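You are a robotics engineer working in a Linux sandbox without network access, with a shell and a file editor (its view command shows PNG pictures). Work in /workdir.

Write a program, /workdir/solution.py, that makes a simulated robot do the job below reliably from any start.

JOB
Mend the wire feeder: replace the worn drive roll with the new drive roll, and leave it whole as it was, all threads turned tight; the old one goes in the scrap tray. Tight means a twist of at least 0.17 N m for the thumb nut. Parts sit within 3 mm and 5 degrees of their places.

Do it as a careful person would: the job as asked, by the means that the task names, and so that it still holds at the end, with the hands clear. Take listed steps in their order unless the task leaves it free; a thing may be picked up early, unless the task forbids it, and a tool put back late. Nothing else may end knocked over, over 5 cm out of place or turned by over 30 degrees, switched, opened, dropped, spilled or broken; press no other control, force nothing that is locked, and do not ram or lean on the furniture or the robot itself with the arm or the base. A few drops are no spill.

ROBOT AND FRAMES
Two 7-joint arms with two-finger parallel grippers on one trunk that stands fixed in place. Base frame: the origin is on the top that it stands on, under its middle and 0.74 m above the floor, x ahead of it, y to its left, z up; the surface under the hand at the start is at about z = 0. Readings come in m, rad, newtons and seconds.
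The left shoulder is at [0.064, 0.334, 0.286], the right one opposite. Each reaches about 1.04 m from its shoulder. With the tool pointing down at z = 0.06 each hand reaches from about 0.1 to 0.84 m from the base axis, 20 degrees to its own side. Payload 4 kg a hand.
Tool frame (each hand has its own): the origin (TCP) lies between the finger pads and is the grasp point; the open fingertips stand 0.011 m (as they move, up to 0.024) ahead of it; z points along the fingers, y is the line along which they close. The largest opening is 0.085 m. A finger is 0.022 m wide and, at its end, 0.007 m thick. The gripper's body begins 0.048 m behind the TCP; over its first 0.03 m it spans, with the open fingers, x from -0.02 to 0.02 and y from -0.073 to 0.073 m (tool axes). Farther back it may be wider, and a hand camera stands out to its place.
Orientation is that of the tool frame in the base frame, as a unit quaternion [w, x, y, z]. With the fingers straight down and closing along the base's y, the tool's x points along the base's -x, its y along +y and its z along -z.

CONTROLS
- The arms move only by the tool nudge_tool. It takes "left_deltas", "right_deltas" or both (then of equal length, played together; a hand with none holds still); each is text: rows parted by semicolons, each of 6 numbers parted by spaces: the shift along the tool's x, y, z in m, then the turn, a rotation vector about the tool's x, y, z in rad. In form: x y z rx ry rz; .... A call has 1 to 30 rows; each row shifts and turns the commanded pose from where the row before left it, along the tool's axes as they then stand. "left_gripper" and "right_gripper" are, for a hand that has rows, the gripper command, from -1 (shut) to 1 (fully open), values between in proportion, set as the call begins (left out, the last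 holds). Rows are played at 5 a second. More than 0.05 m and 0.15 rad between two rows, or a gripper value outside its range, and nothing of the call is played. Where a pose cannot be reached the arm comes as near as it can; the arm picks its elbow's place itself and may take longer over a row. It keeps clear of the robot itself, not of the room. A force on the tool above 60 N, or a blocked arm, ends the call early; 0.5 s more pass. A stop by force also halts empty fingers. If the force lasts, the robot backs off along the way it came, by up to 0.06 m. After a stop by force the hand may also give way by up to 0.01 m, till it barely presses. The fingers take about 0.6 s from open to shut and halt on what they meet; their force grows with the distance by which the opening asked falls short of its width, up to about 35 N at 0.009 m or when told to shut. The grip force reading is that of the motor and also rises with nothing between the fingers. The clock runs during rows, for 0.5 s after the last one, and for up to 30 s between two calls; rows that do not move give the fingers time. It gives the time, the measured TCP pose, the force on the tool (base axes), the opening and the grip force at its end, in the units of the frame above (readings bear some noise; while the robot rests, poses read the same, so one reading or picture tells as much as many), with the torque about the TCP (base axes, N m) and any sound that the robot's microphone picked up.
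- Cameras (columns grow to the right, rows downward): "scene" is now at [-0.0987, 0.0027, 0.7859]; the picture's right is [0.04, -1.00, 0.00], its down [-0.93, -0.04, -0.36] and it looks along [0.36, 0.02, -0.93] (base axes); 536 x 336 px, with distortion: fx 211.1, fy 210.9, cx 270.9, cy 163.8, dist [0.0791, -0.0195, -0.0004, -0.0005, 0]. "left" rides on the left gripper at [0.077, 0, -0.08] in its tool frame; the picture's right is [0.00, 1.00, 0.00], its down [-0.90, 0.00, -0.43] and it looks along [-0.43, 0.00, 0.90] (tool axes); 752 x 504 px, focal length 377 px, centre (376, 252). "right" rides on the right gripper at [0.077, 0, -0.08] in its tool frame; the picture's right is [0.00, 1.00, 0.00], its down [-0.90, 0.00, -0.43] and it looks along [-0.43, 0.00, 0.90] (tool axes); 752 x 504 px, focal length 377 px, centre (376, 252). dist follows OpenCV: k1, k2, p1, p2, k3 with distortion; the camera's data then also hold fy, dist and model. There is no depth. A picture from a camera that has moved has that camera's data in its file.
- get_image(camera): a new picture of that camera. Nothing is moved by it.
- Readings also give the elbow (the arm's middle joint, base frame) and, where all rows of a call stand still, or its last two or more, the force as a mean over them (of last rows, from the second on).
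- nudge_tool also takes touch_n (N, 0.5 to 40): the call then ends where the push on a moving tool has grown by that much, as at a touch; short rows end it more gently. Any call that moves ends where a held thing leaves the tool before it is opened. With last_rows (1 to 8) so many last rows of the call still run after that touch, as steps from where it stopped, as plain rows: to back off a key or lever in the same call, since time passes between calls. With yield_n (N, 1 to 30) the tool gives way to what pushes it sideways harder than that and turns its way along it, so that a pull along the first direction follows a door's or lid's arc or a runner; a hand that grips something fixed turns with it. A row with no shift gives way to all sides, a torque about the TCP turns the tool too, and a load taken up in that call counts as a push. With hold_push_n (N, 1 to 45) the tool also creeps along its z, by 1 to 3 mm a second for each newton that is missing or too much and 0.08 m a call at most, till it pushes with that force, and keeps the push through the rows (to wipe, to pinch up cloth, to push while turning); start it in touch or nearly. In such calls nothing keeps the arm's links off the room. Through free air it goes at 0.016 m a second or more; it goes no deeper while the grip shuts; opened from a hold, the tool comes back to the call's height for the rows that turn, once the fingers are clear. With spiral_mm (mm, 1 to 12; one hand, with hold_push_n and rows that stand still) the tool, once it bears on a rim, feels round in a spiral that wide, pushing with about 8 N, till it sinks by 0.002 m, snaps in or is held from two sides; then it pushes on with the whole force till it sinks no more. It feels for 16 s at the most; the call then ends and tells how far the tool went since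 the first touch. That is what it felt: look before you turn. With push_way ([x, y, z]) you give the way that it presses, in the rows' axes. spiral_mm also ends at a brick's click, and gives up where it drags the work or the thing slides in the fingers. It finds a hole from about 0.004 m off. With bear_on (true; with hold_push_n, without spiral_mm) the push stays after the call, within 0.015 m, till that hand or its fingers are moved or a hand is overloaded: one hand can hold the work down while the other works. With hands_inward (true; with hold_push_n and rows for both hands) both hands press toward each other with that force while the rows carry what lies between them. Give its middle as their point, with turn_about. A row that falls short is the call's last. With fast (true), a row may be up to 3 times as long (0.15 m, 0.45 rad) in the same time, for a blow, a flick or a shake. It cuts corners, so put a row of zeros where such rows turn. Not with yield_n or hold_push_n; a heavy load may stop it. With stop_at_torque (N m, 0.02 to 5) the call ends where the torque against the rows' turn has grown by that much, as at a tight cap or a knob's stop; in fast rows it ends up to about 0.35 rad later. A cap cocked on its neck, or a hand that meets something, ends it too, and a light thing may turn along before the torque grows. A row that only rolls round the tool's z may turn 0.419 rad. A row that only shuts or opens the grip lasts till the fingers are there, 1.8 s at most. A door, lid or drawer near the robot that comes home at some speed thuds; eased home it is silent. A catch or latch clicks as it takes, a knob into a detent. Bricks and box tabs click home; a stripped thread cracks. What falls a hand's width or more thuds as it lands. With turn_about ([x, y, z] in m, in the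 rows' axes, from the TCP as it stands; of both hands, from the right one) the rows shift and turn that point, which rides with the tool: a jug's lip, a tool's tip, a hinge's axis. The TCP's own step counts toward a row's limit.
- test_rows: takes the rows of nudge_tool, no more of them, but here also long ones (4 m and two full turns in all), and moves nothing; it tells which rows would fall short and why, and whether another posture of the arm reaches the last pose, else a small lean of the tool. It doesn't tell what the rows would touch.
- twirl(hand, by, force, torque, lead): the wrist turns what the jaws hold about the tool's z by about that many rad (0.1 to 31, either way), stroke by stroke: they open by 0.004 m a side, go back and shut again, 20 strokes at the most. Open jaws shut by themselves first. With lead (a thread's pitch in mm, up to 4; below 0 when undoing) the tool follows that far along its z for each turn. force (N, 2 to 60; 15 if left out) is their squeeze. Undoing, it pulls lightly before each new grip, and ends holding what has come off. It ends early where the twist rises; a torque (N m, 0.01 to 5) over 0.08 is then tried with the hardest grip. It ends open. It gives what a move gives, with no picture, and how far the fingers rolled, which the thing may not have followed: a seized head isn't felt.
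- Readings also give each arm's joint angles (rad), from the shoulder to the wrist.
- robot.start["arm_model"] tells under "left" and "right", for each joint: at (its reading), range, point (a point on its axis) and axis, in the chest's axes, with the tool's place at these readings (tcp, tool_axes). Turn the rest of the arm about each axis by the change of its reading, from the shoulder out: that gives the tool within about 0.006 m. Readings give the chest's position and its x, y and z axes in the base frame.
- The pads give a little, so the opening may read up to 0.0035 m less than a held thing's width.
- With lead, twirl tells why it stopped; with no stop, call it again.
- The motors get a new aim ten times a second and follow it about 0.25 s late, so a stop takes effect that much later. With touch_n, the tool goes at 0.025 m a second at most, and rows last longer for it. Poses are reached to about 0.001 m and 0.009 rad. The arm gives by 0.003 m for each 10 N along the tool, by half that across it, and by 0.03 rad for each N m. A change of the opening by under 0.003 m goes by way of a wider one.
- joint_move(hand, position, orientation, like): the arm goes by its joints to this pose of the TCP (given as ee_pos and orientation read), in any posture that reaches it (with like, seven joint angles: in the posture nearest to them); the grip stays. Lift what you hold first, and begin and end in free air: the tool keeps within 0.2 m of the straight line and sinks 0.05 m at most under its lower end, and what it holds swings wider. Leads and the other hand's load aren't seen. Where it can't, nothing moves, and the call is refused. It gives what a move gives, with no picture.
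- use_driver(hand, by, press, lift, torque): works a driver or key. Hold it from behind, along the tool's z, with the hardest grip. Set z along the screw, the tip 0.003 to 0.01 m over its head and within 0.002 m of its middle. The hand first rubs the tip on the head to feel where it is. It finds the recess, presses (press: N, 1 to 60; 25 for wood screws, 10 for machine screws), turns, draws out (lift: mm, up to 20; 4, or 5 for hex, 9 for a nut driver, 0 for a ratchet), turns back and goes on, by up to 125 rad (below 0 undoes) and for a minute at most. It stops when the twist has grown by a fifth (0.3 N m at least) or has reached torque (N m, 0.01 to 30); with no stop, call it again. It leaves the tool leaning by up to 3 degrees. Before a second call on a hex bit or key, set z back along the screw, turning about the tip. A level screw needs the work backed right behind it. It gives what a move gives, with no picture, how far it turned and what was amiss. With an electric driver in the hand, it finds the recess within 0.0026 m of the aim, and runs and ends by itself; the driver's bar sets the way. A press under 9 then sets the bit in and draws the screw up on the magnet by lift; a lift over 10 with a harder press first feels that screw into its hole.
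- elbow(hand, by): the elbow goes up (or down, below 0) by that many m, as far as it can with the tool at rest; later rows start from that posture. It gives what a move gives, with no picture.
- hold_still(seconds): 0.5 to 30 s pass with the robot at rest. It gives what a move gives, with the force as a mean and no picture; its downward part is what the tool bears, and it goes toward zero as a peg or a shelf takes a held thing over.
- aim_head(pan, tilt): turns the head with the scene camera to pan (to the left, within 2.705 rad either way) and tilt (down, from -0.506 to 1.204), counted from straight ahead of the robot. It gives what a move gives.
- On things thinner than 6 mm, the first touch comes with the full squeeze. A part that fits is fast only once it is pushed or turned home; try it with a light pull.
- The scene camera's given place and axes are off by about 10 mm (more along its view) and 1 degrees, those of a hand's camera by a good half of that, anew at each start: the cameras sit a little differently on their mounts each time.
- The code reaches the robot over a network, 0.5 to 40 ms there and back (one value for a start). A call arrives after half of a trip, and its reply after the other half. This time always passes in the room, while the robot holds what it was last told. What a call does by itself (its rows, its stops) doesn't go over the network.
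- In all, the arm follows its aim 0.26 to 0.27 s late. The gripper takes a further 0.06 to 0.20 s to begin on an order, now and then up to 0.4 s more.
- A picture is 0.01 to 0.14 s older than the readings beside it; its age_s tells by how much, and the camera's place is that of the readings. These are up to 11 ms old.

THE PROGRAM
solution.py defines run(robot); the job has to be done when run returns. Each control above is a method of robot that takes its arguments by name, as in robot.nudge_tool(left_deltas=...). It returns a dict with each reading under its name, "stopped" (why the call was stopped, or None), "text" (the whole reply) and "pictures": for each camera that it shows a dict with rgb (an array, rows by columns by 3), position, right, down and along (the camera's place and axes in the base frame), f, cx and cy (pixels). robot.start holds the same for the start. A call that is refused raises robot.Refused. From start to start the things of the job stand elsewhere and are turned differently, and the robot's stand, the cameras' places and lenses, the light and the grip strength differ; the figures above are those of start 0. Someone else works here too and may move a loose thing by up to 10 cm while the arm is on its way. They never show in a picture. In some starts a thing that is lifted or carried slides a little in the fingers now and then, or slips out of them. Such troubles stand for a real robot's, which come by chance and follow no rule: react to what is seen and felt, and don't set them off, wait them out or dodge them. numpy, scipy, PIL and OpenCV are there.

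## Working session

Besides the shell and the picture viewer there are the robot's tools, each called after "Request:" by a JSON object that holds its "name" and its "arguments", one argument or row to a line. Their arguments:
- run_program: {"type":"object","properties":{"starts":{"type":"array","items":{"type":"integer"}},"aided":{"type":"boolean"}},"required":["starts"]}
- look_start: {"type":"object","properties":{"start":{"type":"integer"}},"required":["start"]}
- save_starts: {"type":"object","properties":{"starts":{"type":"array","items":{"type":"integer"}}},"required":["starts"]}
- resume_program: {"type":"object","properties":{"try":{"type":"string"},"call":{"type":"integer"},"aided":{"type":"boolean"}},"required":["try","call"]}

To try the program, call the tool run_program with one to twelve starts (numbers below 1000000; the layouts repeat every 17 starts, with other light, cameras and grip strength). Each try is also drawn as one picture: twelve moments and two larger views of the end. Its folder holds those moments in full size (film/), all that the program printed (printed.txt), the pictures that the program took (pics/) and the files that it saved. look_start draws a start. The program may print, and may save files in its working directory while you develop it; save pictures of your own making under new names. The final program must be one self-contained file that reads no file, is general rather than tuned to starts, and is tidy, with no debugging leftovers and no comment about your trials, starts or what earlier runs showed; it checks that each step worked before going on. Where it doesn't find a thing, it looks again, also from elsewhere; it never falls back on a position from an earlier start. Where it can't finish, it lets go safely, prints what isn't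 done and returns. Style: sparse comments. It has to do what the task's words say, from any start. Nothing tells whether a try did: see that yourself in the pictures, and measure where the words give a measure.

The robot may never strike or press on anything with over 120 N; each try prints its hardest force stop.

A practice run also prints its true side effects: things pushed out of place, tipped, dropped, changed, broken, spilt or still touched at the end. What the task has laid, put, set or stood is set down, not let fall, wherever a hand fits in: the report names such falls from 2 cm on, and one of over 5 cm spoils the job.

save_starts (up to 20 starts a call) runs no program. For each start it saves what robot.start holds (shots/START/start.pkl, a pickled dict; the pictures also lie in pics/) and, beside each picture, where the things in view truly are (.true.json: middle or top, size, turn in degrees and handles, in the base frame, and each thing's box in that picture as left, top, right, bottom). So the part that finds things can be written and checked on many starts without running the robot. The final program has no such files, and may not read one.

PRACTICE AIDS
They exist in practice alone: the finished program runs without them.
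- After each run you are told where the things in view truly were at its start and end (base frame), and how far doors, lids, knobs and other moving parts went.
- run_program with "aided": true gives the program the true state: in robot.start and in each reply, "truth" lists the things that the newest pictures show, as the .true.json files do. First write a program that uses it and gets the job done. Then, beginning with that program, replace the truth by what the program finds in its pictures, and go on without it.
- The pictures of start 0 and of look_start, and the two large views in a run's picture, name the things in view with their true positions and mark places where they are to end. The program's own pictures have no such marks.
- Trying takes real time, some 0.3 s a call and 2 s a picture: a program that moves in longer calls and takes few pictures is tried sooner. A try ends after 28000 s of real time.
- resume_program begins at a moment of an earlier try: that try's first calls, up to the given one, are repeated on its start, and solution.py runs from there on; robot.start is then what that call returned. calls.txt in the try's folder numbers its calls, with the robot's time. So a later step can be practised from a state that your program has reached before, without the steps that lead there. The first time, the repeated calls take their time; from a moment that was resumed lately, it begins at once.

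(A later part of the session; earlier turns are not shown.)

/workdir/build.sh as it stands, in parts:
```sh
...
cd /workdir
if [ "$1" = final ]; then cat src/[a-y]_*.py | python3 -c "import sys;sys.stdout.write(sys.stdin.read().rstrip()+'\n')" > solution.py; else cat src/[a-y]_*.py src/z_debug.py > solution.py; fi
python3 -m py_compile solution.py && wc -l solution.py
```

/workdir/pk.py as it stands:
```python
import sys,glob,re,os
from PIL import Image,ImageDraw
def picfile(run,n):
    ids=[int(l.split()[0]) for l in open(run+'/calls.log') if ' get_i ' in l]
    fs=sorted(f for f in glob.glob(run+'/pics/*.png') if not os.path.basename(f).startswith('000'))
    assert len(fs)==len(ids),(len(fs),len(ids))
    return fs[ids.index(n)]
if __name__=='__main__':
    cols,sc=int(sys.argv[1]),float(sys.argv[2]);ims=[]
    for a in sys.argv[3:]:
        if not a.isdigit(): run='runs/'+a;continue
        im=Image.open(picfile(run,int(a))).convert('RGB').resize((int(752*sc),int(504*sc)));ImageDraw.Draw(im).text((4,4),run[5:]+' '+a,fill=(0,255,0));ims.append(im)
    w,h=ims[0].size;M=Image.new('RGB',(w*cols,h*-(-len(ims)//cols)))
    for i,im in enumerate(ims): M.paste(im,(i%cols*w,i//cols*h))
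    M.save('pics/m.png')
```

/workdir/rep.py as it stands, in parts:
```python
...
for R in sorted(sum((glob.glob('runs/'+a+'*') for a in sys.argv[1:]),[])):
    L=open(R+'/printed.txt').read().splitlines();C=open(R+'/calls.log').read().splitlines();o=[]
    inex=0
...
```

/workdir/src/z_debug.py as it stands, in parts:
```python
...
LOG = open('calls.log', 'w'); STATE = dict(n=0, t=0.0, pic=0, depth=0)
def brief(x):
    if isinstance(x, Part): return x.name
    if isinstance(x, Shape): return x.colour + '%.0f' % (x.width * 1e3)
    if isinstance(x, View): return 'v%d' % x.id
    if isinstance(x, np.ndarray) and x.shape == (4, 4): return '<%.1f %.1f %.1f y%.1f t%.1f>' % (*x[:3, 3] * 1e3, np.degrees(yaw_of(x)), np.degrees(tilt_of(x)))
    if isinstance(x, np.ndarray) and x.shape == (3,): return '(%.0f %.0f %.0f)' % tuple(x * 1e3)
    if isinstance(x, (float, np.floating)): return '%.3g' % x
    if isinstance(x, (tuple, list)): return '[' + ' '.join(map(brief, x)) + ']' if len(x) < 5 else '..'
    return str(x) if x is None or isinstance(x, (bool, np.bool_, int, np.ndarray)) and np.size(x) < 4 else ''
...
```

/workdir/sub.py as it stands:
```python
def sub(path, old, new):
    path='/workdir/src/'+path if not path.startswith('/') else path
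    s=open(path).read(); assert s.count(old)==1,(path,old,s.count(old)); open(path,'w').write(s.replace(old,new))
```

Request:
{"name": "run_program", "arguments": {
  "starts": [20,21,22,23,24,25,26,27]
}}

```text
start 20: the program ran to its end; ended at 847 s after 397 calls; force stops 0; side effects: none; picture: runs/015_start20/film.png
truly, at the start (base frame, m): new drive roll middle [0.456, 0.108, 0.006], turned -148.0 degrees; bearing bridge middle [0.332, 0.163, 0.072], turned -135.0 degrees; thumb nut middle [0.371, 0.202, 0.085], turned -135.0 degrees; thumb nut middle [0.293, 0.124, 0.085], turned -135.0 degrees; worn drive roll middle [0.332, 0.163, 0.048], turned -135.0 degrees; scrap top [0.149, -0.021, 0.004], turned -132.0 degrees; leaflet middle [0.542, -0.043, 0.133], turned -139.0 degrees; scrap tray middle [0.149, -0.021, 0.015], turned -132.0 degrees
truly, at the end (base frame, m): new drive roll middle [0.333, 0.163, 0.048], turned 125.0 degrees; spacer collar middle [0.332, 0.163, 0.06], turned -147.0 degrees; bearing bridge middle [0.332, 0.163, 0.072], turned -135.0 degrees; thumb nut middle [0.371, 0.202, 0.085], turned 59.0 degrees; thumb nut middle [0.306, 0.149, 0.045], turned 96.0 degrees; worn drive roll middle [0.152, -0.024, 0.01], turned -141.0 degrees; scrap top [0.149, -0.021, 0.004], turned -132.0 degrees; leaflet middle [0.542, -0.043, 0.133], turned -139.0 degrees; scrap tray middle [0.149, -0.021, 0.015], turned -132.0 degrees
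<304.2 146.2 46.4 y-42.0 t2.1> 0.686] 
391 818       fit_part brass25 [v385 v388 v391] <307.7 146.5 33.3 y30.0 t0.0> .. -> [<304.2 146.1 46.4 y-12.0 t2.6> 0.691] 
391 818       fit_part brass25 [v385 v388 v391] <307.7 146.5 33.3 y-120.0 t40.1> .. -> [<304.3 145.6 44.2 y-147.4 t70.8> 0.62] 
391 818       fit_part brass25 [v385 v388 v391] <307.7 146.5 33.3 y180.0 t40.1> .. -> [<303.6 146.4 46.3 y172.1 t48.7> 0.679] 
391 818       fit_part brass25 [v385 v388 v391] <307.7 146.5 33.3 y60.0 t90.0> .. -> [<304.0 146.5 45.6 y58.2 t51.7> 0.671] 
391 818       fit_part brass25 [v385 v388 v391] <307.7 146.5 33.3 y30.0 t90.0> .. -> [<304.3 146.7 45.7 y1.3 t84.3> 0.619] 
391 818       fit_part brass25 [v385 v388 v391] <307.7 146.5 33.3 y0.0 t180.0> .. -> [<304.1 146.9 44.2 y-47.3 t152.5> 0.601] 
391 818       fit_part brass25 [v385 v388 v391] <307.7 146.5 33.3 y30.0 t180.0> .. -> [<304.1 146.9 44.2 y-13.7 t152.5> 0.601] 
394 828       look_at (308 147 33) 0.184 [v385 v388 v391] first thumb nut -> v394 
394 828       clues first thumb nut v394 -> [(301 150 43)] 
394 828       fit_part brass25 [v385 v388 v391 v394] <304.7 146.5 36.0 y0.0 t0.0> .. -> [<304.0 146.3 45.1 y-10.4 t17.2> 0.649] 
394 828       fit_part brass25 [v385 v388 v391 v394] <304.7 146.5 36.0 y30.0 t0.0> .. -> [<304.0 146.3 45.0 y19.1 t17.6> 0.656] 
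394 828       fit_part brass25 [v385 v388 v391 v394] <304.7 146.5 36.0 y-150.0 t40.1> .. -> [<303.9 146.0 46.3 y-167.7 t28.3> 0.643] 
394 828       fit_part brass25 [v385 v388 v391 v394] <304.7 146.5 36.0 y0.0 t40.1> .. -> [<303.8 146.1 46.2 y-47.0 t46.8> 0.859] 
394 828       fit_part brass25 [v385 v388 v391 v394] <304.7 146.5 36.0 y30.0 t90.0> .. -> [<303.5 145.9 45.5 y-12.0 t44.7> 0.675] 
394 828       fit_part brass25 [v385 v388 v391 v394] <304.7 146.5 36.0 y60.0 t90.0> .. -> [<304.1 147.0 45.6 y72.6 t47.2> 0.626] 
394 828       fit_part brass25 [v385 v388 v391 v394] <304.7 146.5 36.0 y0.0 t180.0> .. -> [<303.7 145.7 46.4 y-6.9 t156.5> 0.669] 
394 828       fit_part brass25 [v385 v388 v391 v394] <304.7 146.5 36.0 y30.0 t180.0> .. -> [<303.7 145.7 46.4 y25.6 t156.5> 0.669] 
394 828     examine first thumb nut (310 139 42) -> True 
394 828   hover_over first thumb nut !! Stuck('the hand cannot get at the first thumb nut')
394 828 take first thumb nut !! Stuck('the hand cannot get at the first thumb nut')
Stopped: the hand cannot get at the first thumb nut. Not done: fit the first thumb nut.
397 847 look_at (332 162 50) 0.3 -> v397 
real 886 cpu 103 sim 847

start 21: the program ran to its end; ended at 796 s after 359 calls; force stops 0; side effects: none; picture: runs/015_start21/film.png
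truly, at the start (base frame, m): new drive roll middle [0.383, 0.326, 0.006], turned 54.0 degrees; spacer collar middle [0.332, 0.163, 0.06], turned -135.0 degrees; bearing bridge middle [0.332, 0.163, 0.072], turned -135.0 degrees; thumb nut middle [0.371, 0.202, 0.085], turned -135.0 degrees; thumb nut middle [0.293, 0.124, 0.085], turned -135.0 degrees; worn drive roll middle [0.332, 0.163, 0.048], turned -135.0 degrees; scrap top [0.148, -0.021, 0.004], turned -132.0 degrees; leaflet middle [0.569, -0.021, 0.133], turned -144.0 degrees; scrap tray middle [0.148, -0.021, 0.015], turned -132.0 degrees
truly, at the end (base frame, m): new drive roll middle [0.333, 0.163, 0.048], turned 20.0 degrees; spacer collar middle [0.333, 0.163, 0.06], turned -146.0 degrees; bearing bridge middle [0.333, 0.162, 0.071], turned -135.0 degrees; thumb nut middle [0.371, 0.202, 0.085], turned 173.0 degrees; thumb nut middle [0.293, 0.124, 0.085], turned -176.0 degrees; worn drive roll middle [0.148, -0.022, 0.01], turned -140.0 degrees; scrap top [0.148, -0.021, 0.004], turned -132.0 degrees; leaflet middle [0.569, -0.021, 0.133], turned -144.0 degrees; scrap tray middle [0.148, -0.021, 0.015], turned -132.0 degrees
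0 487   check_hold  -> True <-1.0 0.9 20.6 y-179.9 t179.1>
220 487 take bridge -> True 
220 487 insert bridge
223 492   fit_part red26 [v223] <331.7 163.4 110.6 y-134.8 t0.3> .. -> [<331.4 163.2 110.4 y-134.8 t0.9> 0.954] 
223 492   check_hold  -> True <-1.4 0.8 20.8 y-179.9 t179.7>
226 498 insert bridge -> True 
229 501 fit_part red26 [v229] <333.0 162.4 71.5 y-134.9 t0.0> .. .. -> [<333.7 162.0 71.4 y-134.9 t0.0> 0.918] 
229 501 is_seated bridge v229 -> True 
== 229 fit second thumb nut cpu 47
229 501 take second thumb nut
231 506   hover_over second thumb nut -> [<0.0 0.0 15.3 y50.0 t180.0> 0.0247 0.0387] 
232 506   fit_part brass25 [v232] <561.1 280.6 11.1 y0.0 t0.0> .. .. -> [<561.1 280.4 11.1 y0.0 t0.0> 0.932] 
237 514   fit_part brass25 [v237] <562.2 280.1 43.1 y-0.1 t0.0> .. -> [<562.5 279.8 44.1 y-0.1 t0.0> 0.916] 
237 514   check_hold  -> True <-0.1 0.4 15.0 y50.4 t179.9>
237 514 take second thumb nut -> True 
237 514 insert second thumb nut
240 518   fit_part brass25 [v240] <374.3 200.2 116.5 y19.0 t0.0> .. -> [<374.6 200.1 116.6 y19.0 t0.1> 0.915] 
240 518   check_hold  -> True <-0.1 0.8 14.9 y50.4 t179.8>
242 521 insert second thumb nut -> True 
243 522 screw_on second thumb nut
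290 644   tighten  -> True 
290 644 screw_on second thumb nut -> True 
293 647 fit_part brass25 [v293] <371.8 201.4 87.6 y-134.9 t0.0> .. .. -> [<371.8 201.4 88.0 y-134.9 t0.0> 0.921] 
293 647 is_seated second thumb nut v293 -> True 
== 293 fit first thumb nut cpu 51
293 647 take first thumb nut
295 652   hover_over first thumb nut -> [<0.0 0.0 15.3 y40.0 t180.0> 0.0247 0.0387] 
296 652   fit_part brass25 [v296] <520.5 209.9 11.1 y0.0 t0.0> .. .. -> [<520.5 210.1 11.1 y0.0 t0.0> 0.943] 
302 661   fit_part brass25 [v302] <521.4 210.5 42.5 y0.0 t0.0> .. -> [<521.4 209.1 42.0 y-0.0 t1.0> 0.901] 
302 661   check_hold  -> True <0.6 1.1 14.5 y40.4 t178.8>
302 661 take first thumb nut -> True 
302 661 insert first thumb nut
305 665   fit_part brass25 [v305] <292.8 123.4 115.2 y10.2 t1.2> .. -> [<292.6 123.6 115.2 y10.2 t1.4> 0.879] 
305 665   check_hold  -> True <0.6 0.8 14.5 y40.4 t178.6>
307 668 insert first thumb nut -> True 
308 669 screw_on first thumb nut
353 789   tighten  -> True 
353 789 screw_on first thumb nut -> True 
356 792 fit_part brass25 [v356] <294.2 123.5 87.6 y-134.9 t0.0> .. .. -> [<294.1 123.5 88.1 y-134.9 t0.0> 0.928] 
356 792 is_seated first thumb nut v356 -> True 
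The feeder is mended.
359 796 look_at (333 162 50) 0.3 -> v359 
real 811 cpu 55 sim 796

start 22: the program ran to its end; ended at 835 s after 391 calls; force stops 0; side effects: none; picture: runs/015_start22/film.png
truly, at the start (base frame, m): new drive roll middle [0.139, -0.144, 0.006], turned 176.0 degrees; bearing bridge middle [0.262, -0.092, 0.072], turned -45.0 degrees; thumb nut middle [0.223, -0.053, 0.085], turned -45.0 degrees; thumb nut middle [0.3, -0.131, 0.085], turned -45.0 degrees; worn drive roll middle [0.262, -0.092, 0.048], turned -45.0 degrees; scrap top [0.445, -0.276, 0.004], turned -42.0 degrees; leaflet middle [0.446, 0.121, 0.133], turned -49.0 degrees; scrap tray middle [0.445, -0.276, 0.015], turned -42.0 degrees
truly, at the end (base frame, m): new drive roll middle [0.262, -0.092, 0.048], turned -179.0 degrees; spacer collar middle [0.261, -0.092, 0.06], turned -65.0 degrees; bearing bridge middle [0.261, -0.092, 0.071], turned -45.0 degrees; thumb nut middle [0.223, -0.053, 0.085], turned -174.0 degrees; thumb nut middle [0.3, -0.131, 0.085], turned 162.0 degrees; worn drive roll middle [0.428, -0.259, 0.01], turned -108.0 degrees; scrap top [0.445, -0.276, 0.004], turned -42.0 degrees; leaflet middle [0.446, 0.121, 0.133], turned -49.0 degrees; scrap tray middle [0.445, -0.276, 0.015], turned -42.0 degrees
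   check_hold  -> True <-0.4 0.7 20.1 y-0.0 t179.5>
258 534 take bridge -> True 
258 534 insert bridge
261 539   fit_part red26 [v261] <262.1 -91.6 110.5 y-45.0 t0.1> .. -> [<261.8 -91.5 110.1 y-45.0 t0.4> 0.954] 
261 539   check_hold  -> True <-0.7 0.9 20.4 y-0.0 t179.8>
263 544 insert bridge -> True 
266 547 fit_part red26 [v266] <260.9 -92.7 71.5 y-45.0 t0.0> .. .. -> [<260.4 -92.7 71.5 y-45.0 t0.0> 0.964] 
266 547 is_seated bridge v266 -> True 
== 266 fit second thumb nut cpu 43
266 547 take second thumb nut
268 552   hover_over second thumb nut -> [<0.0 0.0 15.3 y-50.0 t180.0> 0.0247 0.0387] 
269 552   fit_part brass25 [v269] <248.3 -262.0 11.1 y0.0 t0.0> .. .. -> [<248.0 -261.9 11.1 y0.0 t0.0> 0.943] 
274 560   fit_part brass25 [v274] <248.6 -261.8 43.2 y0.0 t0.0> .. -> [<248.3 -262.8 43.8 y-0.0 t0.0> 0.887] 
274 560   check_hold  -> True <0.7 0.9 15.2 y-49.9 t179.8>
274 560 take second thumb nut -> True 
274 560 insert second thumb nut
277 564   fit_part brass25 [v277] <222.4 -53.7 118.3 y74.4 t0.2> .. -> [<222.2 -53.4 119.0 y74.4 t0.1> 0.887] 
277 564   check_hold  -> True <0.6 0.5 14.5 y-49.9 t179.7>
279 568 insert second thumb nut -> True 
280 568 screw_on second thumb nut
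325 687   tighten  -> True 
325 687 screw_on second thumb nut -> True 
328 690 fit_part brass25 [v328] <222.0 -53.8 87.6 y-45.0 t0.0> .. .. -> [<221.2 -53.8 86.8 y-45.0 t0.0> 0.915] 
328 690 is_seated second thumb nut v328 -> True 
== 328 fit first thumb nut cpu 47
328 690 take first thumb nut
330 695   hover_over first thumb nut -> [<0.0 0.0 15.3 y-20.0 t180.0> 0.0247 0.0387] 
331 695   fit_part brass25 [v331] <198.7 -210.2 11.1 y0.0 t0.0> .. .. -> [<198.5 -210.3 11.1 y0.0 t0.0> 0.931] 
336 703   fit_part brass25 [v336] <198.5 -210.1 42.0 y0.0 t0.0> .. -> [<198.3 -210.6 42.0 y-0.0 t0.5> 0.863] 
336 703   check_hold  -> True <-0.0 0.5 15.4 y-19.9 t179.5>
336 703 take first thumb nut -> True 
336 703 insert first thumb nut
339 706   fit_part brass25 [v339] <300.1 -130.6 116.3 y49.0 t0.5> .. -> [<300.0 -130.3 116.8 y49.0 t0.1> 0.914] 
339 706   check_hold  -> True <-0.1 0.2 14.9 y-19.9 t179.8>
341 710 insert first thumb nut -> True 
342 711 screw_on first thumb nut
385 828   tighten  -> True 
385 828 screw_on first thumb nut -> True 
388 830 fit_part brass25 [v388] <299.8 -131.6 87.6 y-45.0 t0.0> .. .. -> [<299.2 -131.6 85.9 y-45.0 t0.0> 0.939] 
388 830 is_seated first thumb nut v388 -> True 
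The feeder is mended.
391 835 look_at (261 -93 50) 0.3 -> v391 
real 857 cpu 51 sim 835

start 23: the program ran to its end; ended at 234 s after 85 calls; force stops 0; side effects: none; picture: runs/015_start23/film.png
truly, at the start (base frame, m): new drive roll middle [0.508, 0.289, 0.006], turned 50.0 degrees; spacer collar middle [0.332, 0.163, 0.06], turned -135.0 degrees; bearing bridge middle [0.332, 0.163, 0.072], turned -135.0 degrees; thumb nut middle [0.371, 0.202, 0.085], turned -135.0 degrees; thumb nut middle [0.293, 0.124, 0.085], turned -135.0 degrees; worn drive roll middle [0.332, 0.163, 0.048], turned -135.0 degrees; scrap top [0.149, -0.021, 0.004], turned -132.0 degrees; leaflet middle [0.548, 0.081, 0.133], turned -136.0 degrees; scrap tray middle [0.149, -0.021, 0.015], turned -132.0 degrees
truly, at the end (base frame, m): new drive roll middle [0.508, 0.289, 0.006], turned 50.0 degrees; bearing bridge middle [0.332, 0.163, 0.072], turned -135.0 degrees; thumb nut middle [0.371, 0.202, 0.085], turned -135.0 degrees; thumb nut middle [0.249, -0.143, 0.009], turned 157.0 degrees; worn drive roll middle [0.332, 0.163, 0.048], turned -135.0 degrees; scrap top [0.149, -0.021, 0.004], turned -132.0 degrees; scrap tray middle [0.149, -0.021, 0.015], turned -132.0 degrees; leaflet middle [0.548, 0.081, 0.133], turned -136.0 degrees
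2 1 spot_feeder v2 -> [<333.2 168.4 0.0 y-134.3 t0.0> 0.879] 
2 1 spot_tray v2 -> [<150.6 -17.8 0.0 y47.8 t0.0> 0.882] 
2 1 spot_leaflet v2 <333.2 168.4 0.0 y-134.3 t0.0> -> [<484.0 156.5 0.0 y-135.4 t0.0> 0.91] 
9 21 look_at (333 168 50) 0.33 [] -> v9 
9 21 spot_feeder v9 -> [<332.9 159.3 0.0 y-136.5 t0.0> 0.974] 
21 38 calibrate [v12 v15 v18 v21] <-1.6 1.5 3.4 y-0.2 t0.2> <331.9 162.4 0.0 y-135.5 t0.0> [[brass25 <55.0 0.0 87.6 y0.0 t0.0>] [brass25 <-55.0 0.0 87.6 y0.0 t0.0>] [red26 <0.0 0.0 71.5 y0.0 t0.0>]] -> [<-0.3 -0.8 14.3 y-0.4 t0.7> <331.8 162.7 0.0 y-134.8 t0.0> 0.845] 
21 38 spot_tray v2 -> [<149.1 -23.4 0.0 y47.8 t0.0> 0.882] 
21 38 spot_leaflet v2 <331.8 162.7 0.0 y-134.8 t0.0> -> [<482.7 151.0 0.0 y-135.4 t0.0> 0.91] 
21 38 find new roll
24 44   look_at (510 286 10) 0.3 -> v24 
24 44   clues new roll v24 -> [(501 281 12)] 
24 44   examine new roll (501 281 12)
27 47     look_at (501 281 12) 0.191 [] new roll -> v27 
27 47     clues new roll v27 -> [(507 286 13)] 
27 47     fit_part blue40 [v27] <506.3 288.4 6.0 y0.0 t0.0> .. .. -> [<507.7 288.3 6.0 y0.0 t0.0> 0.851] 
27 47     fit_part blue40 [v27] <506.3 288.4 6.0 y30.0 t0.0> .. .. -> [<507.7 288.3 6.0 y30.0 t0.0> 0.851] 
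27 47   examine new roll (501 281 12) -> True 
== 27 set_aside first thumb nut cpu 15
27 47 take first thumb nut
29 54   hover_over first thumb nut -> [<0.0 0.0 15.3 y-90.0 t180.0> 0.0247 0.0387] 
30 54   fit_part brass25 [v30] <293.0 123.7 87.6 y0.0 t0.0> .. .. -> [<292.7 123.9 87.6 y0.0 t0.0> 0.846] 
33 59   unscrew first thumb nut
75 182   fit_part brass25 [v75] <292.4 124.3 111.9 y78.9 t0.1> .. -> [<291.9 124.4 113.4 y78.9 t0.1> 0.762] 
75 182   check_hold  -> True <-0.0 -0.5 14.6 y0.0 t179.9>
75 182 take first thumb nut -> True 
75 182 park 
81 196   fit_part brass25 [v81] <250.2 -142.8 11.1 y0.0 t0.0> .. .. -> [<248.9 -143.3 11.1 y0.0 t0.0> 0.94] 
== 81 set_aside second thumb nut cpu 19
81 196 take second thumb nut
82 200   hover_over second thumb nut !! Stuck('the hand cannot get at the second thumb nut')
82 200 take second thumb nut !! Stuck('the hand cannot get at the second thumb nut')
Stopped: the hand cannot get at the second thumb nut. Not done: take off the second thumb nut; take off the bridge; take off the collar; lay the worn roll in the scrap tray; fit the new roll; fit the collar; fit the bridge; fit the second thumb nut; fit the first thumb nut.
85 234 look_at (332 163 50) 0.3 -> v85 
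real 258 cpu 54 sim 234

start 24: the program ran to its end; ended at 516 s after 246 calls; force stops 0; side effects: none; picture: runs/015_start24/film.png
truly, at the start (base frame, m): new drive roll middle [0.148, -0.043, 0.006], turned -144.0 degrees; bearing bridge middle [0.226, -0.198, 0.072], turned -45.0 degrees; thumb nut middle [0.187, -0.159, 0.085], turned -45.0 degrees; thumb nut middle [0.265, -0.237, 0.085], turned -45.0 degrees; worn drive roll middle [0.226, -0.198, 0.048], turned -45.0 degrees; scrap top [0.41, -0.382, 0.004], turned -42.0 degrees; leaflet middle [0.453, -0.017, 0.133], turned -43.0 degrees; scrap tray middle [0.41, -0.382, 0.015], turned -42.0 degrees
truly, at the end (base frame, m): new drive roll middle [0.227, -0.198, 0.048], turned 142.0 degrees; spacer collar middle [0.226, -0.198, 0.06], turned -55.0 degrees; bearing bridge middle [0.04, -0.227, 0.005], turned -66.0 degrees; thumb nut middle [0.22, -0.039, 0.009], turned -79.0 degrees; thumb nut middle [0.271, -0.08, 0.009], turned 137.0 degrees; worn drive roll middle [0.413, -0.376, 0.01], turned 9.0 degrees; scrap top [0.41, -0.382, 0.004], turned -42.0 degrees; leaflet middle [0.453, -0.017, 0.133], turned -43.0 degrees; scrap tray middle [0.41, -0.382, 0.015], turned -42.0 degrees
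 <226.3 -199.0 48.0 y-45.1 t0.0> .. .. -> [<227.5 -198.3 46.5 y-45.1 t0.0> 0.916] 
205 455 is_seated new roll v205 -> True 
== 205 fit collar cpu 33
205 455 take collar
208 463   hover_over collar -> [<0.0 0.0 19.2 y-120.0 t180.0> 0.022 0.036] 
209 463   fit_part brass22 [v209] <379.3 -180.2 6.0 y0.0 t0.0> .. .. -> [<379.0 -180.4 6.0 y0.0 t0.0> 0.931] 
214 470   fit_part brass22 [v214] <379.7 -180.6 32.7 y0.0 t0.0> .. -> [<380.8 -179.6 31.4 y-0.1 t4.1> 0.886] 
214 470   check_hold  -> True <-2.0 -0.4 21.3 y-120.0 t175.7>
214 470 take collar -> True 
214 470 insert collar
217 474   fit_part brass22 [v217] <226.1 -200.1 101.1 y-14.9 t4.2> .. -> [<226.4 -200.6 101.3 y-14.9 t4.0> 0.875] 
217 474   check_hold  -> True <-1.9 -1.0 21.1 y-120.0 t175.9>
219 479 insert collar -> True 
222 482 fit_part brass22 [v222] <226.3 -199.0 60.0 y-45.1 t0.0> .. .. -> [<226.4 -199.0 59.5 y-45.1 t0.0> 0.711] 
222 482 is_seated collar v222 -> True 
== 222 fit bridge cpu 37
222 482 take bridge
225 491   hover_over bridge -> [<0.0 0.0 20.1 y0.0 t180.0> 0.026 0.04] 
226 491   fit_part red26 [v226] <11.7 -160.9 5.0 y-67.7 t0.0> .. .. -> [<11.5 -160.7 5.0 y-67.7 t0.0> 0.959] 
231 498   fit_part red26 [v231] <11.5 -160.4 30.5 y-67.7 t0.1> .. -> [<11.6 -160.4 30.8 y-67.7 t0.4> 0.324] 
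231 498   fit_part red26 [v231] <11.5 -160.4 30.5 y-67.7 t0.1> .. -> [<11.2 -159.3 30.0 y-67.7 t0.5> 0.317] 
231 498   check_hold  -> False <0.7 0.0 20.2 y-0.0 t179.8>
231 498 take bridge -> False 
231 498 park 
237 506   fit_part red26 [v237] <10.5 -160.0 5.0 y-67.7 t0.0> .. .. -> [<28.2 -201.2 5.0 y-66.3 t0.0> 0.578] 
237 506   find bridge
240 510     look_at (10 -160 5) 0.26 [] bridge -> v240 
240 510     clues bridge v240 -> [(43 -233 10)] 
240 510     examine bridge (43 -233 10)
243 512       look_at (43 -233 10) 0.241 [] bridge -> v243 
243 512       clues bridge v243 -> [(45 -233 12)] 
243 512       fit_part red26 [v243] <40.5 -233.3 5.0 y112.5 t0.0> .. .. -> [<40.1 -228.5 5.0 y113.6 t0.0> 0.913] 
243 512       fit_part red26 [v243] <40.5 -233.3 5.0 y120.0 t0.0> .. .. -> [<40.1 -228.5 5.0 y113.6 t0.0> 0.913] 
243 512     examine bridge (43 -233 10) -> True 
243 512 take bridge
243 512   hover_over bridge !! Stuck('the hand cannot get at the bridge')
243 512 take bridge !! Stuck('the hand cannot get at the bridge')
Stopped: the hand cannot get at the bridge. Not done: fit the bridge; fit the second thumb nut; fit the first thumb nut.
246 516 look_at (226 -199 50) 0.3 -> v246 
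real 539 cpu 42 sim 516

start 25: the program ran to its end; ended at 1108 s after 483 calls; force stops 0; side effects: none; picture: runs/015_start25/film.png
truly, at the start (base frame, m): new drive roll middle [0.019, 0.125, 0.006], turned 175.0 degrees; bearing bridge middle [0.262, -0.092, 0.072], turned -45.0 degrees; thumb nut middle [0.223, -0.053, 0.085], turned -45.0 degrees; thumb nut middle [0.301, -0.131, 0.085], turned -45.0 degrees; worn drive roll middle [0.262, -0.092, 0.048], turned -45.0 degrees; scrap top [0.445, -0.276, 0.004], turned -42.0 degrees; leaflet middle [0.5, 0.087, 0.133], turned -45.0 degrees; scrap tray middle [0.445, -0.276, 0.015], turned -42.0 degrees
truly, at the end (base frame, m): new drive roll middle [0.261, -0.092, 0.048], turned -131.0 degrees; spacer collar middle [0.261, -0.092, 0.06], turned -56.0 degrees; bearing bridge middle [0.262, -0.093, 0.071], turned -45.0 degrees; thumb nut middle [0.223, -0.053, 0.085], turned 160.0 degrees; thumb nut middle [0.301, -0.131, 0.085], turned 151.0 degrees; worn drive roll middle [0.427, -0.258, 0.01], turned -108.0 degrees; scrap top [0.445, -0.276, 0.004], turned -42.0 degrees; leaflet middle [0.5, 0.087, 0.133], turned -45.0 degrees; scrap tray middle [0.445, -0.276, 0.015], turned -42.0 degrees
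old  -> True <0.6 0.6 22.8 y-0.0 t179.2>
349 806 take bridge -> True 
349 806 insert bridge
352 810   fit_part red26 [v352] <259.8 -91.2 111.1 y-45.1 t0.2> .. -> [<259.9 -90.8 110.9 y-45.1 t0.2> 0.932] 
352 810   check_hold  -> True <0.3 0.2 22.9 y-0.0 t179.3>
354 815 insert bridge -> True 
357 818 fit_part red26 [v357] <261.0 -91.8 71.5 y-45.0 t0.0> .. .. -> [<261.1 -91.8 70.9 y-45.0 t0.0> 0.893] 
357 818 is_seated bridge v357 -> True 
== 357 fit second thumb nut cpu 234
357 818 take second thumb nut
359 823   hover_over second thumb nut -> [<0.0 0.0 15.3 y-50.0 t180.0> 0.0247 0.0387] 
360 823   fit_part brass25 [v360] <220.4 -241.6 11.1 y0.0 t0.0> .. .. -> [<220.8 -241.8 11.1 y0.0 t0.0> 0.934] 
365 831   fit_part brass25 [v365] <220.3 -242.4 42.4 y0.0 t0.0> .. -> [<220.1 -242.5 43.1 y0.0 t1.1> 0.885] 
365 831   check_hold  -> True <-0.4 0.2 15.2 y-50.1 t178.9>
365 831 take second thumb nut -> True 
365 831 insert second thumb nut
368 835   fit_part brass25 [v368] <222.0 -52.7 117.3 y74.5 t1.0> .. -> [<221.9 -52.4 116.3 y74.5 t0.6> 0.866] 
368 835   check_hold  -> True <-0.4 -0.2 16.2 y-50.1 t179.3>
370 839 insert second thumb nut -> True 
371 840 screw_on second thumb nut
415 956   tighten  -> True 
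415 956 screw_on second thumb nut -> True 
418 959 fit_part brass25 [v418] <222.1 -52.9 87.6 y-45.0 t0.0> .. .. -> [<222.1 -52.8 88.2 y-45.0 t0.0> 0.914] 
418 959 is_seated second thumb nut v418 -> True 
== 418 fit first thumb nut cpu 238
418 959 take first thumb nut
421 968   hover_over first thumb nut -> [<0.0 0.0 15.3 y-20.0 t180.0> 0.0247 0.0387] 
422 968   fit_part brass25 [v422] <175.7 -168.3 11.1 y0.0 t0.0> .. .. -> [<175.6 -168.2 11.1 y0.0 t0.0> 0.928] 
427 975   fit_part brass25 [v427] <175.5 -168.2 42.8 y-0.1 t0.0> .. -> [<175.5 -168.3 42.6 y-0.1 t1.2> 0.897] 
427 975   check_hold  -> True <0.4 0.1 14.9 y-20.0 t179.1>
427 975 take first thumb nut -> True 
427 975 insert first thumb nut
430 979   fit_part brass25 [v430] <299.4 -130.0 117.4 y48.9 t1.0> .. -> [<299.1 -129.5 117.0 y48.9 t1.2> 0.908] 
430 979   check_hold  -> True <0.4 -0.4 15.3 y-20.0 t178.9>
432 982 insert first thumb nut -> True 
433 983 screw_on first thumb nut
477 1101   tighten  -> True 
477 1101 screw_on first thumb nut -> True 
480 1104 fit_part brass25 [v480] <299.8 -130.7 87.6 y-45.0 t0.0> .. .. -> [<299.8 -130.7 87.7 y-45.0 t0.0> 0.938] 
480 1104 is_seated first thumb nut v480 -> True 
The feeder is mended.
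483 1108 look_at (261 -92 50) 0.3 -> v483 
real 1158 cpu 243 sim 1108

start 26: the program ran to its end; ended at 878 s after 402 calls; force stops 0; side effects: none; picture: runs/015_start26/film.png
truly, at the start (base frame, m): new drive roll middle [0.256, 0.18, 0.006], turned 136.0 degrees; bearing bridge middle [0.22, -0.15, 0.072], turned -90.0 degrees; thumb nut middle [0.22, -0.095, 0.085], turned -90.0 degrees; thumb nut middle [0.22, -0.205, 0.085], turned -90.0 degrees; worn drive roll middle [0.22, -0.15, 0.048], turned -90.0 degrees; scrap top [0.22, -0.41, 0.004], turned -87.0 degrees; leaflet middle [0.483, -0.041, 0.133], turned -93.0 degrees; scrap tray middle [0.22, -0.41, 0.015], turned -87.0 degrees
truly, at the end (base frame, m): new drive roll middle [0.22, -0.15, 0.048], turned 153.0 degrees; spacer collar middle [0.22, -0.15, 0.06], turned -75.0 degrees; bearing bridge middle [0.219, -0.15, 0.071], turned -90.0 degrees; thumb nut middle [0.22, -0.095, 0.085], turned -56.0 degrees; thumb nut middle [0.22, -0.205, 0.085], turned -142.0 degrees; worn drive roll middle [0.227, -0.407, 0.01], turned -157.0 degrees; scrap top [0.22, -0.41, 0.004], turned -87.0 degrees; scrap tray middle [0.22, -0.41, 0.015], turned -87.0 degrees; leaflet middle [0.483, -0.041, 0.133], turned -93.0 degrees
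.934] 
262 552   check_hold  -> True <-0.4 0.3 20.5 y-0.1 t179.9>
262 552 take bridge -> True 
262 552 insert bridge
266 561   fit_part red26 [v266] <220.6 -148.2 107.7 y-90.1 t0.2> .. -> [<221.6 -148.0 107.5 y-90.1 t0.5> 0.94] 
266 561   check_hold  -> True <-0.6 -0.6 20.7 y-0.1 t179.8>
271 576 insert bridge -> True 
274 579 fit_part red26 [v274] <220.5 -150.4 71.5 y-89.9 t0.0> .. .. -> [<219.8 -150.1 71.5 y-89.9 t0.0> 0.95] 
274 579 is_seated bridge v274 -> True 
== 274 fit second thumb nut cpu 45
274 579 take second thumb nut
276 584   hover_over second thumb nut -> [<0.0 0.0 15.3 y-60.0 t180.0> 0.0247 0.0387] 
277 584   fit_part brass25 [v277] <292.4 100.8 11.1 y0.0 t0.0> .. .. -> [<292.3 101.1 11.1 y0.0 t0.0> 0.958] 
282 592   fit_part brass25 [v282] <292.0 100.8 43.4 y-0.0 t0.0> .. -> [<291.6 101.1 42.9 y0.0 t0.9> 0.909] 
282 592   check_hold  -> True <0.0 0.2 16.5 y-59.8 t179.1>
282 592 take second thumb nut -> True 
282 592 insert second thumb nut
285 597   fit_part brass25 [v285] <219.9 -94.9 116.1 y82.1 t1.1> .. -> [<220.1 -95.3 116.8 y82.1 t1.0> 0.85] 
285 597   check_hold  -> True <0.0 0.6 15.8 y-59.8 t179.2>
287 600 insert second thumb nut -> True 
288 601 screw_on second thumb nut
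332 721   tighten  -> True 
332 721 screw_on second thumb nut -> True 
335 724 fit_part brass25 [v335] <220.5 -95.4 87.6 y-89.9 t0.0> .. .. -> [<220.5 -95.5 87.4 y-89.9 t0.0> 0.962] 
335 724 is_seated second thumb nut v335 -> True 
== 335 fit first thumb nut cpu 49
335 724 take first thumb nut
337 729   hover_over first thumb nut -> [<0.0 0.0 15.3 y0.0 t180.0> 0.0247 0.0387] 
338 729   fit_part brass25 [v338] <291.2 20.2 11.1 y0.0 t0.0> .. .. -> [<291.1 20.0 11.1 y0.0 t0.0> 0.946] 
343 737   fit_part brass25 [v343] <291.1 19.8 43.8 y-0.0 t0.0> .. -> [<290.8 19.3 44.2 y-0.0 t0.6> 0.906] 
343 737   check_hold  -> True <-0.0 0.5 15.2 y0.1 t179.4>
343 737 take first thumb nut -> True 
343 737 insert first thumb nut
346 741   fit_part brass25 [v346] <219.3 -205.0 117.5 y18.1 t0.8> .. -> [<219.4 -205.2 117.5 y18.1 t0.5> 0.875] 
346 741   check_hold  -> True <-0.0 0.6 15.2 y0.1 t179.4>
348 745 insert first thumb nut -> True 
349 746 screw_on first thumb nut
395 867   tighten  -> True 
395 867 screw_on first thumb nut -> True 
398 870 fit_part brass25 [v398] <220.6 -205.4 87.6 y-89.9 t0.0> .. .. -> [<220.6 -205.4 87.4 y-89.9 t0.0> 0.944] 
398 870 is_seated first thumb nut v398 -> True 
The feeder is mended.
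402 878 look_at (221 -150 50) 0.3 -> v402 
real 878 cpu 53 sim 878

start 27: the program ran to its end; ended at 903 s after 416 calls; force stops 0; side effects: none; picture: runs/015_start27/film.png
truly, at the start (base frame, m): new drive roll middle [0.146, -0.005, 0.006], turned -38.0 degrees; bearing bridge middle [0.262, -0.163, 0.072], turned -45.0 degrees; thumb nut middle [0.223, -0.124, 0.085], turned -45.0 degrees; thumb nut middle [0.3, -0.202, 0.085], turned -45.0 degrees; worn drive roll middle [0.262, -0.163, 0.048], turned -45.0 degrees; scrap top [0.445, -0.347, 0.004], turned -42.0 degrees; leaflet middle [0.441, -0.077, 0.133], turned -45.0 degrees; scrap tray middle [0.445, -0.347, 0.015], turned -42.0 degrees
truly, at the end (base frame, m): new drive roll middle [0.262, -0.163, 0.048], turned -23.0 degrees; bearing bridge middle [0.261, -0.163, 0.071], turned -45.0 degrees; thumb nut middle [0.223, -0.124, 0.085], turned -90.0 degrees; thumb nut middle [0.3, -0.202, 0.085], turned -177.0 degrees; worn drive roll middle [0.43, -0.327, 0.01], turned 28.0 degrees; scrap top [0.445, -0.347, 0.004], turned -42.0 degrees; leaflet middle [0.441, -0.077, 0.133], turned -45.0 degrees; scrap tray middle [0.445, -0.347, 0.015], turned -42.0 degrees
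   check_hold  -> True <0.3 0.6 21.4 y0.1 t179.6>
279 596 take bridge -> True 
279 596 insert bridge
282 604   fit_part red26 [v282] <259.3 -161.5 110.4 y-45.2 t0.3> .. -> [<259.2 -161.1 110.5 y-45.2 t0.5> 0.929] 
282 604   check_hold  -> True <-0.1 0.3 21.3 y0.1 t179.8>
285 610 insert bridge -> True 
288 613 fit_part red26 [v288] <261.0 -162.7 71.5 y-45.1 t0.0> .. .. -> [<260.5 -163.2 70.7 y-45.1 t0.0> 0.943] 
288 613 is_seated bridge v288 -> True 
== 288 fit second thumb nut cpu 77
288 613 take second thumb nut
290 618   hover_over second thumb nut -> [<0.0 0.0 15.3 y-60.0 t180.0> 0.0247 0.0387] 
291 618   fit_part brass25 [v291] <118.4 -180.5 11.1 y0.0 t0.0> .. .. -> [<118.6 -180.3 11.1 y0.0 t0.0> 0.944] 
296 626   fit_part brass25 [v296] <118.4 -180.5 42.8 y0.0 t0.2> .. -> [<118.1 -180.7 42.1 y0.0 t1.2> 0.87] 
296 626   check_hold  -> True <-0.1 0.4 15.2 y-59.9 t179.1>
296 626 take second thumb nut -> True 
296 626 insert second thumb nut
299 630   fit_part brass25 [v299] <221.3 -124.6 117.2 y80.9 t0.8> .. -> [<220.5 -124.2 116.5 y81.0 t2.7> 0.819] 
299 630   check_hold  -> True <-0.7 -0.3 15.9 y-59.9 t177.4>
301 634 insert second thumb nut -> True 
302 634 screw_on second thumb nut
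348 753   tighten  -> True 
348 753 screw_on second thumb nut -> True 
351 756 fit_part brass25 [v351] <222.1 -123.7 87.6 y-45.1 t0.0> .. .. -> [<222.1 -123.7 87.8 y-45.1 t0.0> 0.92] 
351 756 is_seated second thumb nut v351 -> True 
== 351 fit first thumb nut cpu 81
351 756 take first thumb nut
353 761   hover_over first thumb nut -> [<0.0 0.0 15.3 y-70.0 t180.0> 0.0247 0.0387] 
354 761   fit_part brass25 [v354] <68.2 -151.0 11.1 y0.0 t0.0> .. .. -> [<68.2 -150.9 11.1 y0.0 t0.0> 0.94] 
359 769   fit_part brass25 [v359] <68.5 -150.9 41.7 y-0.0 t0.0> .. -> [<68.3 -151.0 42.5 y0.0 t0.5> 0.869] 
359 769   check_hold  -> True <0.1 0.3 14.3 y-69.8 t179.5>
359 769 take first thumb nut -> True 
359 769 insert first thumb nut
362 774   fit_part brass25 [v362] <299.7 -202.2 116.2 y95.7 t0.3> .. -> [<299.6 -201.9 115.9 y95.7 t0.3> 0.873] 
362 774   check_hold  -> True <0.0 -0.1 14.6 y-69.8 t179.6>
365 778 insert first thumb nut -> True 
366 779 screw_on first thumb nut
410 896   tighten  -> True 
410 896 screw_on first thumb nut -> True 
413 899 fit_part brass25 [v413] <299.8 -201.6 87.6 y-45.1 t0.0> .. .. -> [<299.8 -201.6 87.6 y-45.1 t0.0> 0.937] 
413 899 is_seated first thumb nut v413 -> True 
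The feeder is mended.
416 902 look_at (261 -163 50) 0.3 -> v416 
real 905 cpu 85 sim 902
```

```bash
cd /workdir; python3 rep.py $(ls runs | tail -1 | cut -c1-3)
```

```text
015_start20 cal [<4.2 0.9 -1.2 y-0.4 t0.8> <331.7 162.1 0.0 y-135.0 t0.0> 0.845] 21 find; 
  [27 set_aside first] 75 brass25=0.605 75 brass25=0.662 75 check_hold F <-3.3 -0.1 16.6 y-0.0 t166.9>; 75 take F; 
  [81 set_aside second] 131 329 park !! Slipped('a part slipped out of the fingers'); 131 find; 
  [204 fit collar] 212 brass22=0.717 
  [239 fit second] 241 hold [<0.0 0.0 15.3 y-90.0 t90.0> 0.0247 0.0387] 248 check_hold F <-0.1 0.8 14.4 y-40.6 t101.9>; 248 take F; 257 brass25=0.644 257 find; 274 check_hold F <-0.7 -0.3 21.5 y69.7 t179.3>; 274 take F; M 0.15 0.2 0.33 0.34 
  [351 fit first] 373 792 screw_on first thumb nut !! Slipped('the thumb nut is not between the fingers'); 373 find; 394 828 hover_over first thumb nut !! Stuck('the hand cannot get at the first thumb nut'); 394 828 take first thumb nut !! Stuck('the hand cannot get at the first thumb nut'); Stopped: the hand cannot get at the first thumb nut. Not done: fit the first thumb nut.; real 886 cpu 103 sim 847;
     235 518.4 nudge deltas=3 hold_push_n=8 spiral_mm=4 p[330.6 162.4 91.1] F[-0.88, 0.36, 6.16] M0.03 w25.8 stopped in row 3 (left hand): it sank and bears again, or is held from two
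     297 625.9 nudge deltas=3 hold_push_n=8 spiral_mm=4 p[370.8 201.1 108.9] F[-1.13, -0.07, 7.18] M-0.01 w24.4 stopped in row 3 (left hand): it sank and bears again, or is held from two
    refused tests 0 elbows 1
015_start21 cal [<-0.8 -0.3 2.1 y-0.6 t0.2> <333.0 162.4 0.0 y-134.9 t0.0> 0.847] 20 find; 
  [229 fit second] M 0.16 0.23 0.29 0.34 
  [293 fit first] M 0.17 0.25 0.34 The feeder is mended.; real 811 cpu 55 sim 796;
    refused tests 0 elbows 0
015_start22 cal [<0.7 -2.2 -9.1 y-0.8 t0.3> <260.9 -92.7 0.0 y-45.0 t0.0> 0.887] 20 find; 
  [190 scrap worn] 208 rust40=0.613 208 find; 
  [266 fit second] M 0.14 0.18 0.34 0.41 
  [328 fit first] M 0.2 0.28 0.32 The feeder is mended.; real 857 cpu 51 sim 835;
    refused tests 0 elbows 3
015_start23 cal [<-0.3 -0.8 14.3 y-0.4 t0.7> <331.8 162.7 0.0 y-134.8 t0.0> 0.845] 21 find; 
  [81 set_aside second] 82 200 hover_over second thumb nut !! Stuck('the hand cannot get at the second thumb nut'); 82 200 take second thumb nut !! Stuck('the hand cannot get at the second thumb nut'); Stopped: the hand cannot get at the second thumb nut. Not done: take off the second thumb nut; take off the bridge; take off the collar; lay the worn roll in the scrap tray; fit the new roll; fit the collar; fit the bridge; fit the second thumb nut; fit the first thumb nut.; real 258 cpu 54 sim 234;
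    refused tests 0 elbows 2
015_start24 cal [<3.6 -6.7 -9.7 y0.1 t0.2> <226.3 -199.0 0.0 y-45.1 t0.0> 0.873] 19 find; 
  [205 fit collar] 222 brass22=0.711 
  [222 fit bridge] 231 red26=0.324 231 red26=0.317 231 check_hold F <0.7 0.0 20.2 y-0.0 t179.8>; 231 take F; 237 red26=0.578 237 find; 243 512 hover_over bridge !! Stuck('the hand cannot get at the bridge'); 243 512 take bridge !! Stuck('the hand cannot get at the bridge'); Stopped: the hand cannot get at the bridge. Not done: fit the bridge; fit the second thumb nut; fit the first thumb nut.; real 539 cpu 42 sim 516;
    refused tests 0 elbows 3
015_start25 cal [<-1.3 -8.3 6.9 y-0.0 t0.0> <261.0 -91.8 0.0 y-45.0 t0.0> 0.791] 22 find; 
  [32 set_aside first] 92 217 park !! Slipped('a part slipped out of the fingers'); 92 find; 
  [98 set_aside second] 149 brass25=0.707 149 check_hold F <-4.0 -0.5 16.2 y-0.0 t177.3>; 149 take F; 
  [183 scrap worn] 202 rust40=0.669 202 find; 
  [211 fit new] 213 hold [<5.0 0.0 21.0 y0.0 t135.0> 0.04 0.054] 214 blue40=0 214 find; 222 hold [<5.0 0.0 21.0 y0.0 t135.0> 0.04 0.054] 223 blue40=0 223 find; 231 hold [<5.0 0.0 21.0 y0.0 t135.0> 0.04 0.054] 232 blue40=0 232 find; 240 hold [<5.0 0.0 21.0 y0.0 t135.0> 0.04 0.054] 241 blue40=0 241 find; 249 hold [<5.0 0.0 21.0 y0.0 t135.0> 0.04 0.054] 250 blue40=0 250 find; 261 hold [<-5.0 0.0 21.0 y129.0 t165.0> 0.04 0.054] 266 624 take new roll !! Slipped('a part slipped out of the fingers'); 266 find; 279 hold [<-5.0 0.0 21.0 y129.0 t165.0> 0.04 0.054] 285 check_hold F <-4.2 -0.4 21.1 y129.2 t165.1>; 285 take F; 
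  [311 fit collar] 319 check_hold F <-2.7 0.7 21.4 y-109.7 t177.3>; 319 take F; 
  [357 fit second] M 0.24 0.2 0.37 0.32 
  [418 fit first] M 0.14 0.32 0.35 The feeder is mended.; real 1158 cpu 243 sim 1108;
     92 216.6 nudge deltas=19 p[ 148.4 -168.3 116.9] F[-0.2, 0.8, -3.5] M0.01 w0.0 stopped in row 14 (left hand): the held thing left the tool; the commanded | heard: thud
    refused tests 0 elbows 10
015_start26 cal [<-2.9 0.7 0.3 y-0.3 t0.2> <220.5 -150.4 0.0 y-89.9 t0.0> 0.857] 19 find; 
  [186 fit new] 188 hold [<0.0 0.0 21.0 y-30.9 t165.0> 0.04 0.054] 194 check_hold F <0.4 0.2 20.4 y-30.8 t164.9>; 194 take F; 
  [217 fit collar] 228 check_hold F <-3.0 0.7 20.8 y-30.0 t177.2>; 228 insert F; 
  [274 fit second] M 0.16 0.18 0.28 0.36 
  [335 fit first] M 0.16 0.19 0.22 0.4 The feeder is mended.; real 878 cpu 53 sim 878;
     270 574.5 nudge deltas=3 hold_push_n=8 spiral_mm=4 p[ 219.4 -149.9 91.6] F[1.34, 0.34, 6.2] M0.03 w26.0 stopped in row 3 (left hand): it sank and bears again, or is held from two
    refused tests 0 elbows 1
015_start27 cal [<-0.5 5.7 -0.4 y0.9 t0.5> <261.0 -162.7 0.0 y-45.1 t0.0> 0.857] 19 find; 
  [46 set_aside first] 104 brass25=0.565 104 find; 
  [110 set_aside second] 162 brass25=0.692 
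  [230 fit collar] 233 brass22=0 233 find; 242 hold [<5.0 0.0 22.3 y42.8 t155.0> 0.022 0.036] 248 check_hold F <4.2 -0.3 22.5 y42.6 t155.3>; 248 take F; 270 brass22=0.698 
  [288 fit second] M 0.18 0.23 0.28 0.4 
  [351 fit first] M 0.17 0.26 0.3 0.4 The feeder is mended.; real 905 cpu 85 sim 902;
    refused tests 0 elbows 1
```

```bash
cd /workdir && python3 - <<'EOF'
from sub import sub
sub('z_debug.py',"def brief(x):","""_print, TRACE = print, open('trace.txt', 'w')
def print(*a, **k):
    if 'file' not in k and 'Mock' not in globals():
        if str(a[0])[0].isalpha(): _print(*a, **k)
        k.update(file=TRACE, flush=True)
    _print(*a, **k)
def brief(x):""")
sub('/workdir/rep.py',"L=open(R+'/printed.txt')","L=open((glob.glob(R+'/trace.txt')+[R+'/printed.txt'])[0])")
EOF
cat > lg.sh <<'EOF'
#!/bin/sh
# lg.sh run from to [t|c]
R=/workdir/runs/$1; T=$R/trace.txt; [ -f $T ] || T=$R/printed.txt
( [ "$4" != t ] && awk -v a=$2 -v b=$3 '$1>=a && $1<=b' $R/calls.log | grep -v -e get_i -e 'test_ deltas=[0-9]*$' | sed 's/ q\[.*e\[[^]]*\]//; s/stopped in row \([0-9]*\) ([a-z ]*): the/STOP \1/; s/nudge deltas=/n/; s/ changed by.*//'
  [ "$4" != c ] && awk -v a=$2 -v b=$3 '$1+0>=a && $1+0<=b' $T | grep -v 'fit_part.*\[v[0-9]* v' ) | sort -s -n -k1,1 | tr -s ' ' | sed 's/ \.\.//g' | cut -c1-170
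EOF
chmod +x lg.sh; ./lg.sh 015_start20 358 374; python3 pk.py 3 0.8 015_start20 362 376 015_start24 226 231 015_start25 214 015_start23 85
```

```text
358 765.8 n2 gripper=-1 p[522.1 213.9 27. ] F[0.12, 0.11, 0.33] M0.02 w24.6
359 768.6 n11 touch_n=5 p[523.4 214.2 59.7] F[0.6, 0.0, 0.8] M-0.01 w24.6
360 769 fit_part brass25 [v360] <523.2 214.2 43.8 y0.0 t0.0> -> [<522.5 213.4 43.1 y0.0 t0.9> 0.921] 
360 769 check_hold -> True <-1.2 0.2 16.6 y40.1 t178.8>
360 769 take first thumb nut -> True 
360 769 insert first thumb nut
362 772.6 n14 p[291.4 126.3 134. ] F[-0.36, 0.04, -0.35] M0.01 w23.9
363 773 fit_part brass25 [v363] <290.7 125.3 117.4 y9.7 t1.3> -> [<290.6 125.4 118.1 y9.7 t1.5> 0.881] 
363 773 check_hold -> True <-1.2 -0.0 15.9 y40.1 t178.6>
364 774.3 n4 p[292.1 123.8 116.7] F[-0.03, -0.54, -0.59] M0.02 w23.9
365 775.5 n3 p[293.4 123.2 116.4] F[0.27, 0.25, -0.22] M-0.01 w23.9
366 777.0 n6 touch_n=5 p[294.3 124.2 110.8] F[-3.3, 0.3, -0.2] M-0.02 w23.9 STOP 5 force on the tool
366 777 insert first thumb nut -> True 
367 777.8 n1 p[295.5 123.8 111.4] F[-0.9, 1.4, 4.7] M0.03 w23.9
367 778 screw_on first thumb nut
368 781.8 n17 stop_at_torque=0.12 p[296.6 123.6 112.1] F[0.7, -0.7, 2.8] M0.0 w24.2
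369 783.1 n2 gripper=-0.207 p[296.7 124. 105.3] F[-0.7, -0.3, -0.1] M-0.01 w34.1
370 788.1 n22 p[293.9 123.3 105. ] F[0.1, 0.2, -0.21] M0.03 w34.1
371 789.3 n3 p[293.9 123.3 105. ] F[0.23, -0.1, -0.15] M0.02 w34.1
372 790.4 n3 p[293.3 122.8 105.1] F[0.11, 0.02, -0.06] M0.02 w34.1
373 791.8 n2 gripper=-1 p[293.3 123.4 104.8] F[1.14, 0.67, -0.18] M0.04 w5.6
373 792 screw_on first thumb nut !! Slipped('the thumb nut is not between the fingers')
373 792 take first thumb nut
373 792 find first thumb nutTraceback (most recent call last):
  File "/workdir/pk.py", line 12, in <module>
    im=Image.open(picfile(run,int(a))).convert('RGB').resize((int(752*sc),int(504*sc)));ImageDraw.Draw(im).text((4,4),run[5:]+' '+a,fill=(0,255,0));ims.append(im)
                  ~~~~~~~^^^^^^^^^^^^
  File "/workdir/pk.py", line 7, in picfile
    return fs[ids.index(n)]
              ~~~~~~~~~^^^
ValueError: 362 is not in list
```

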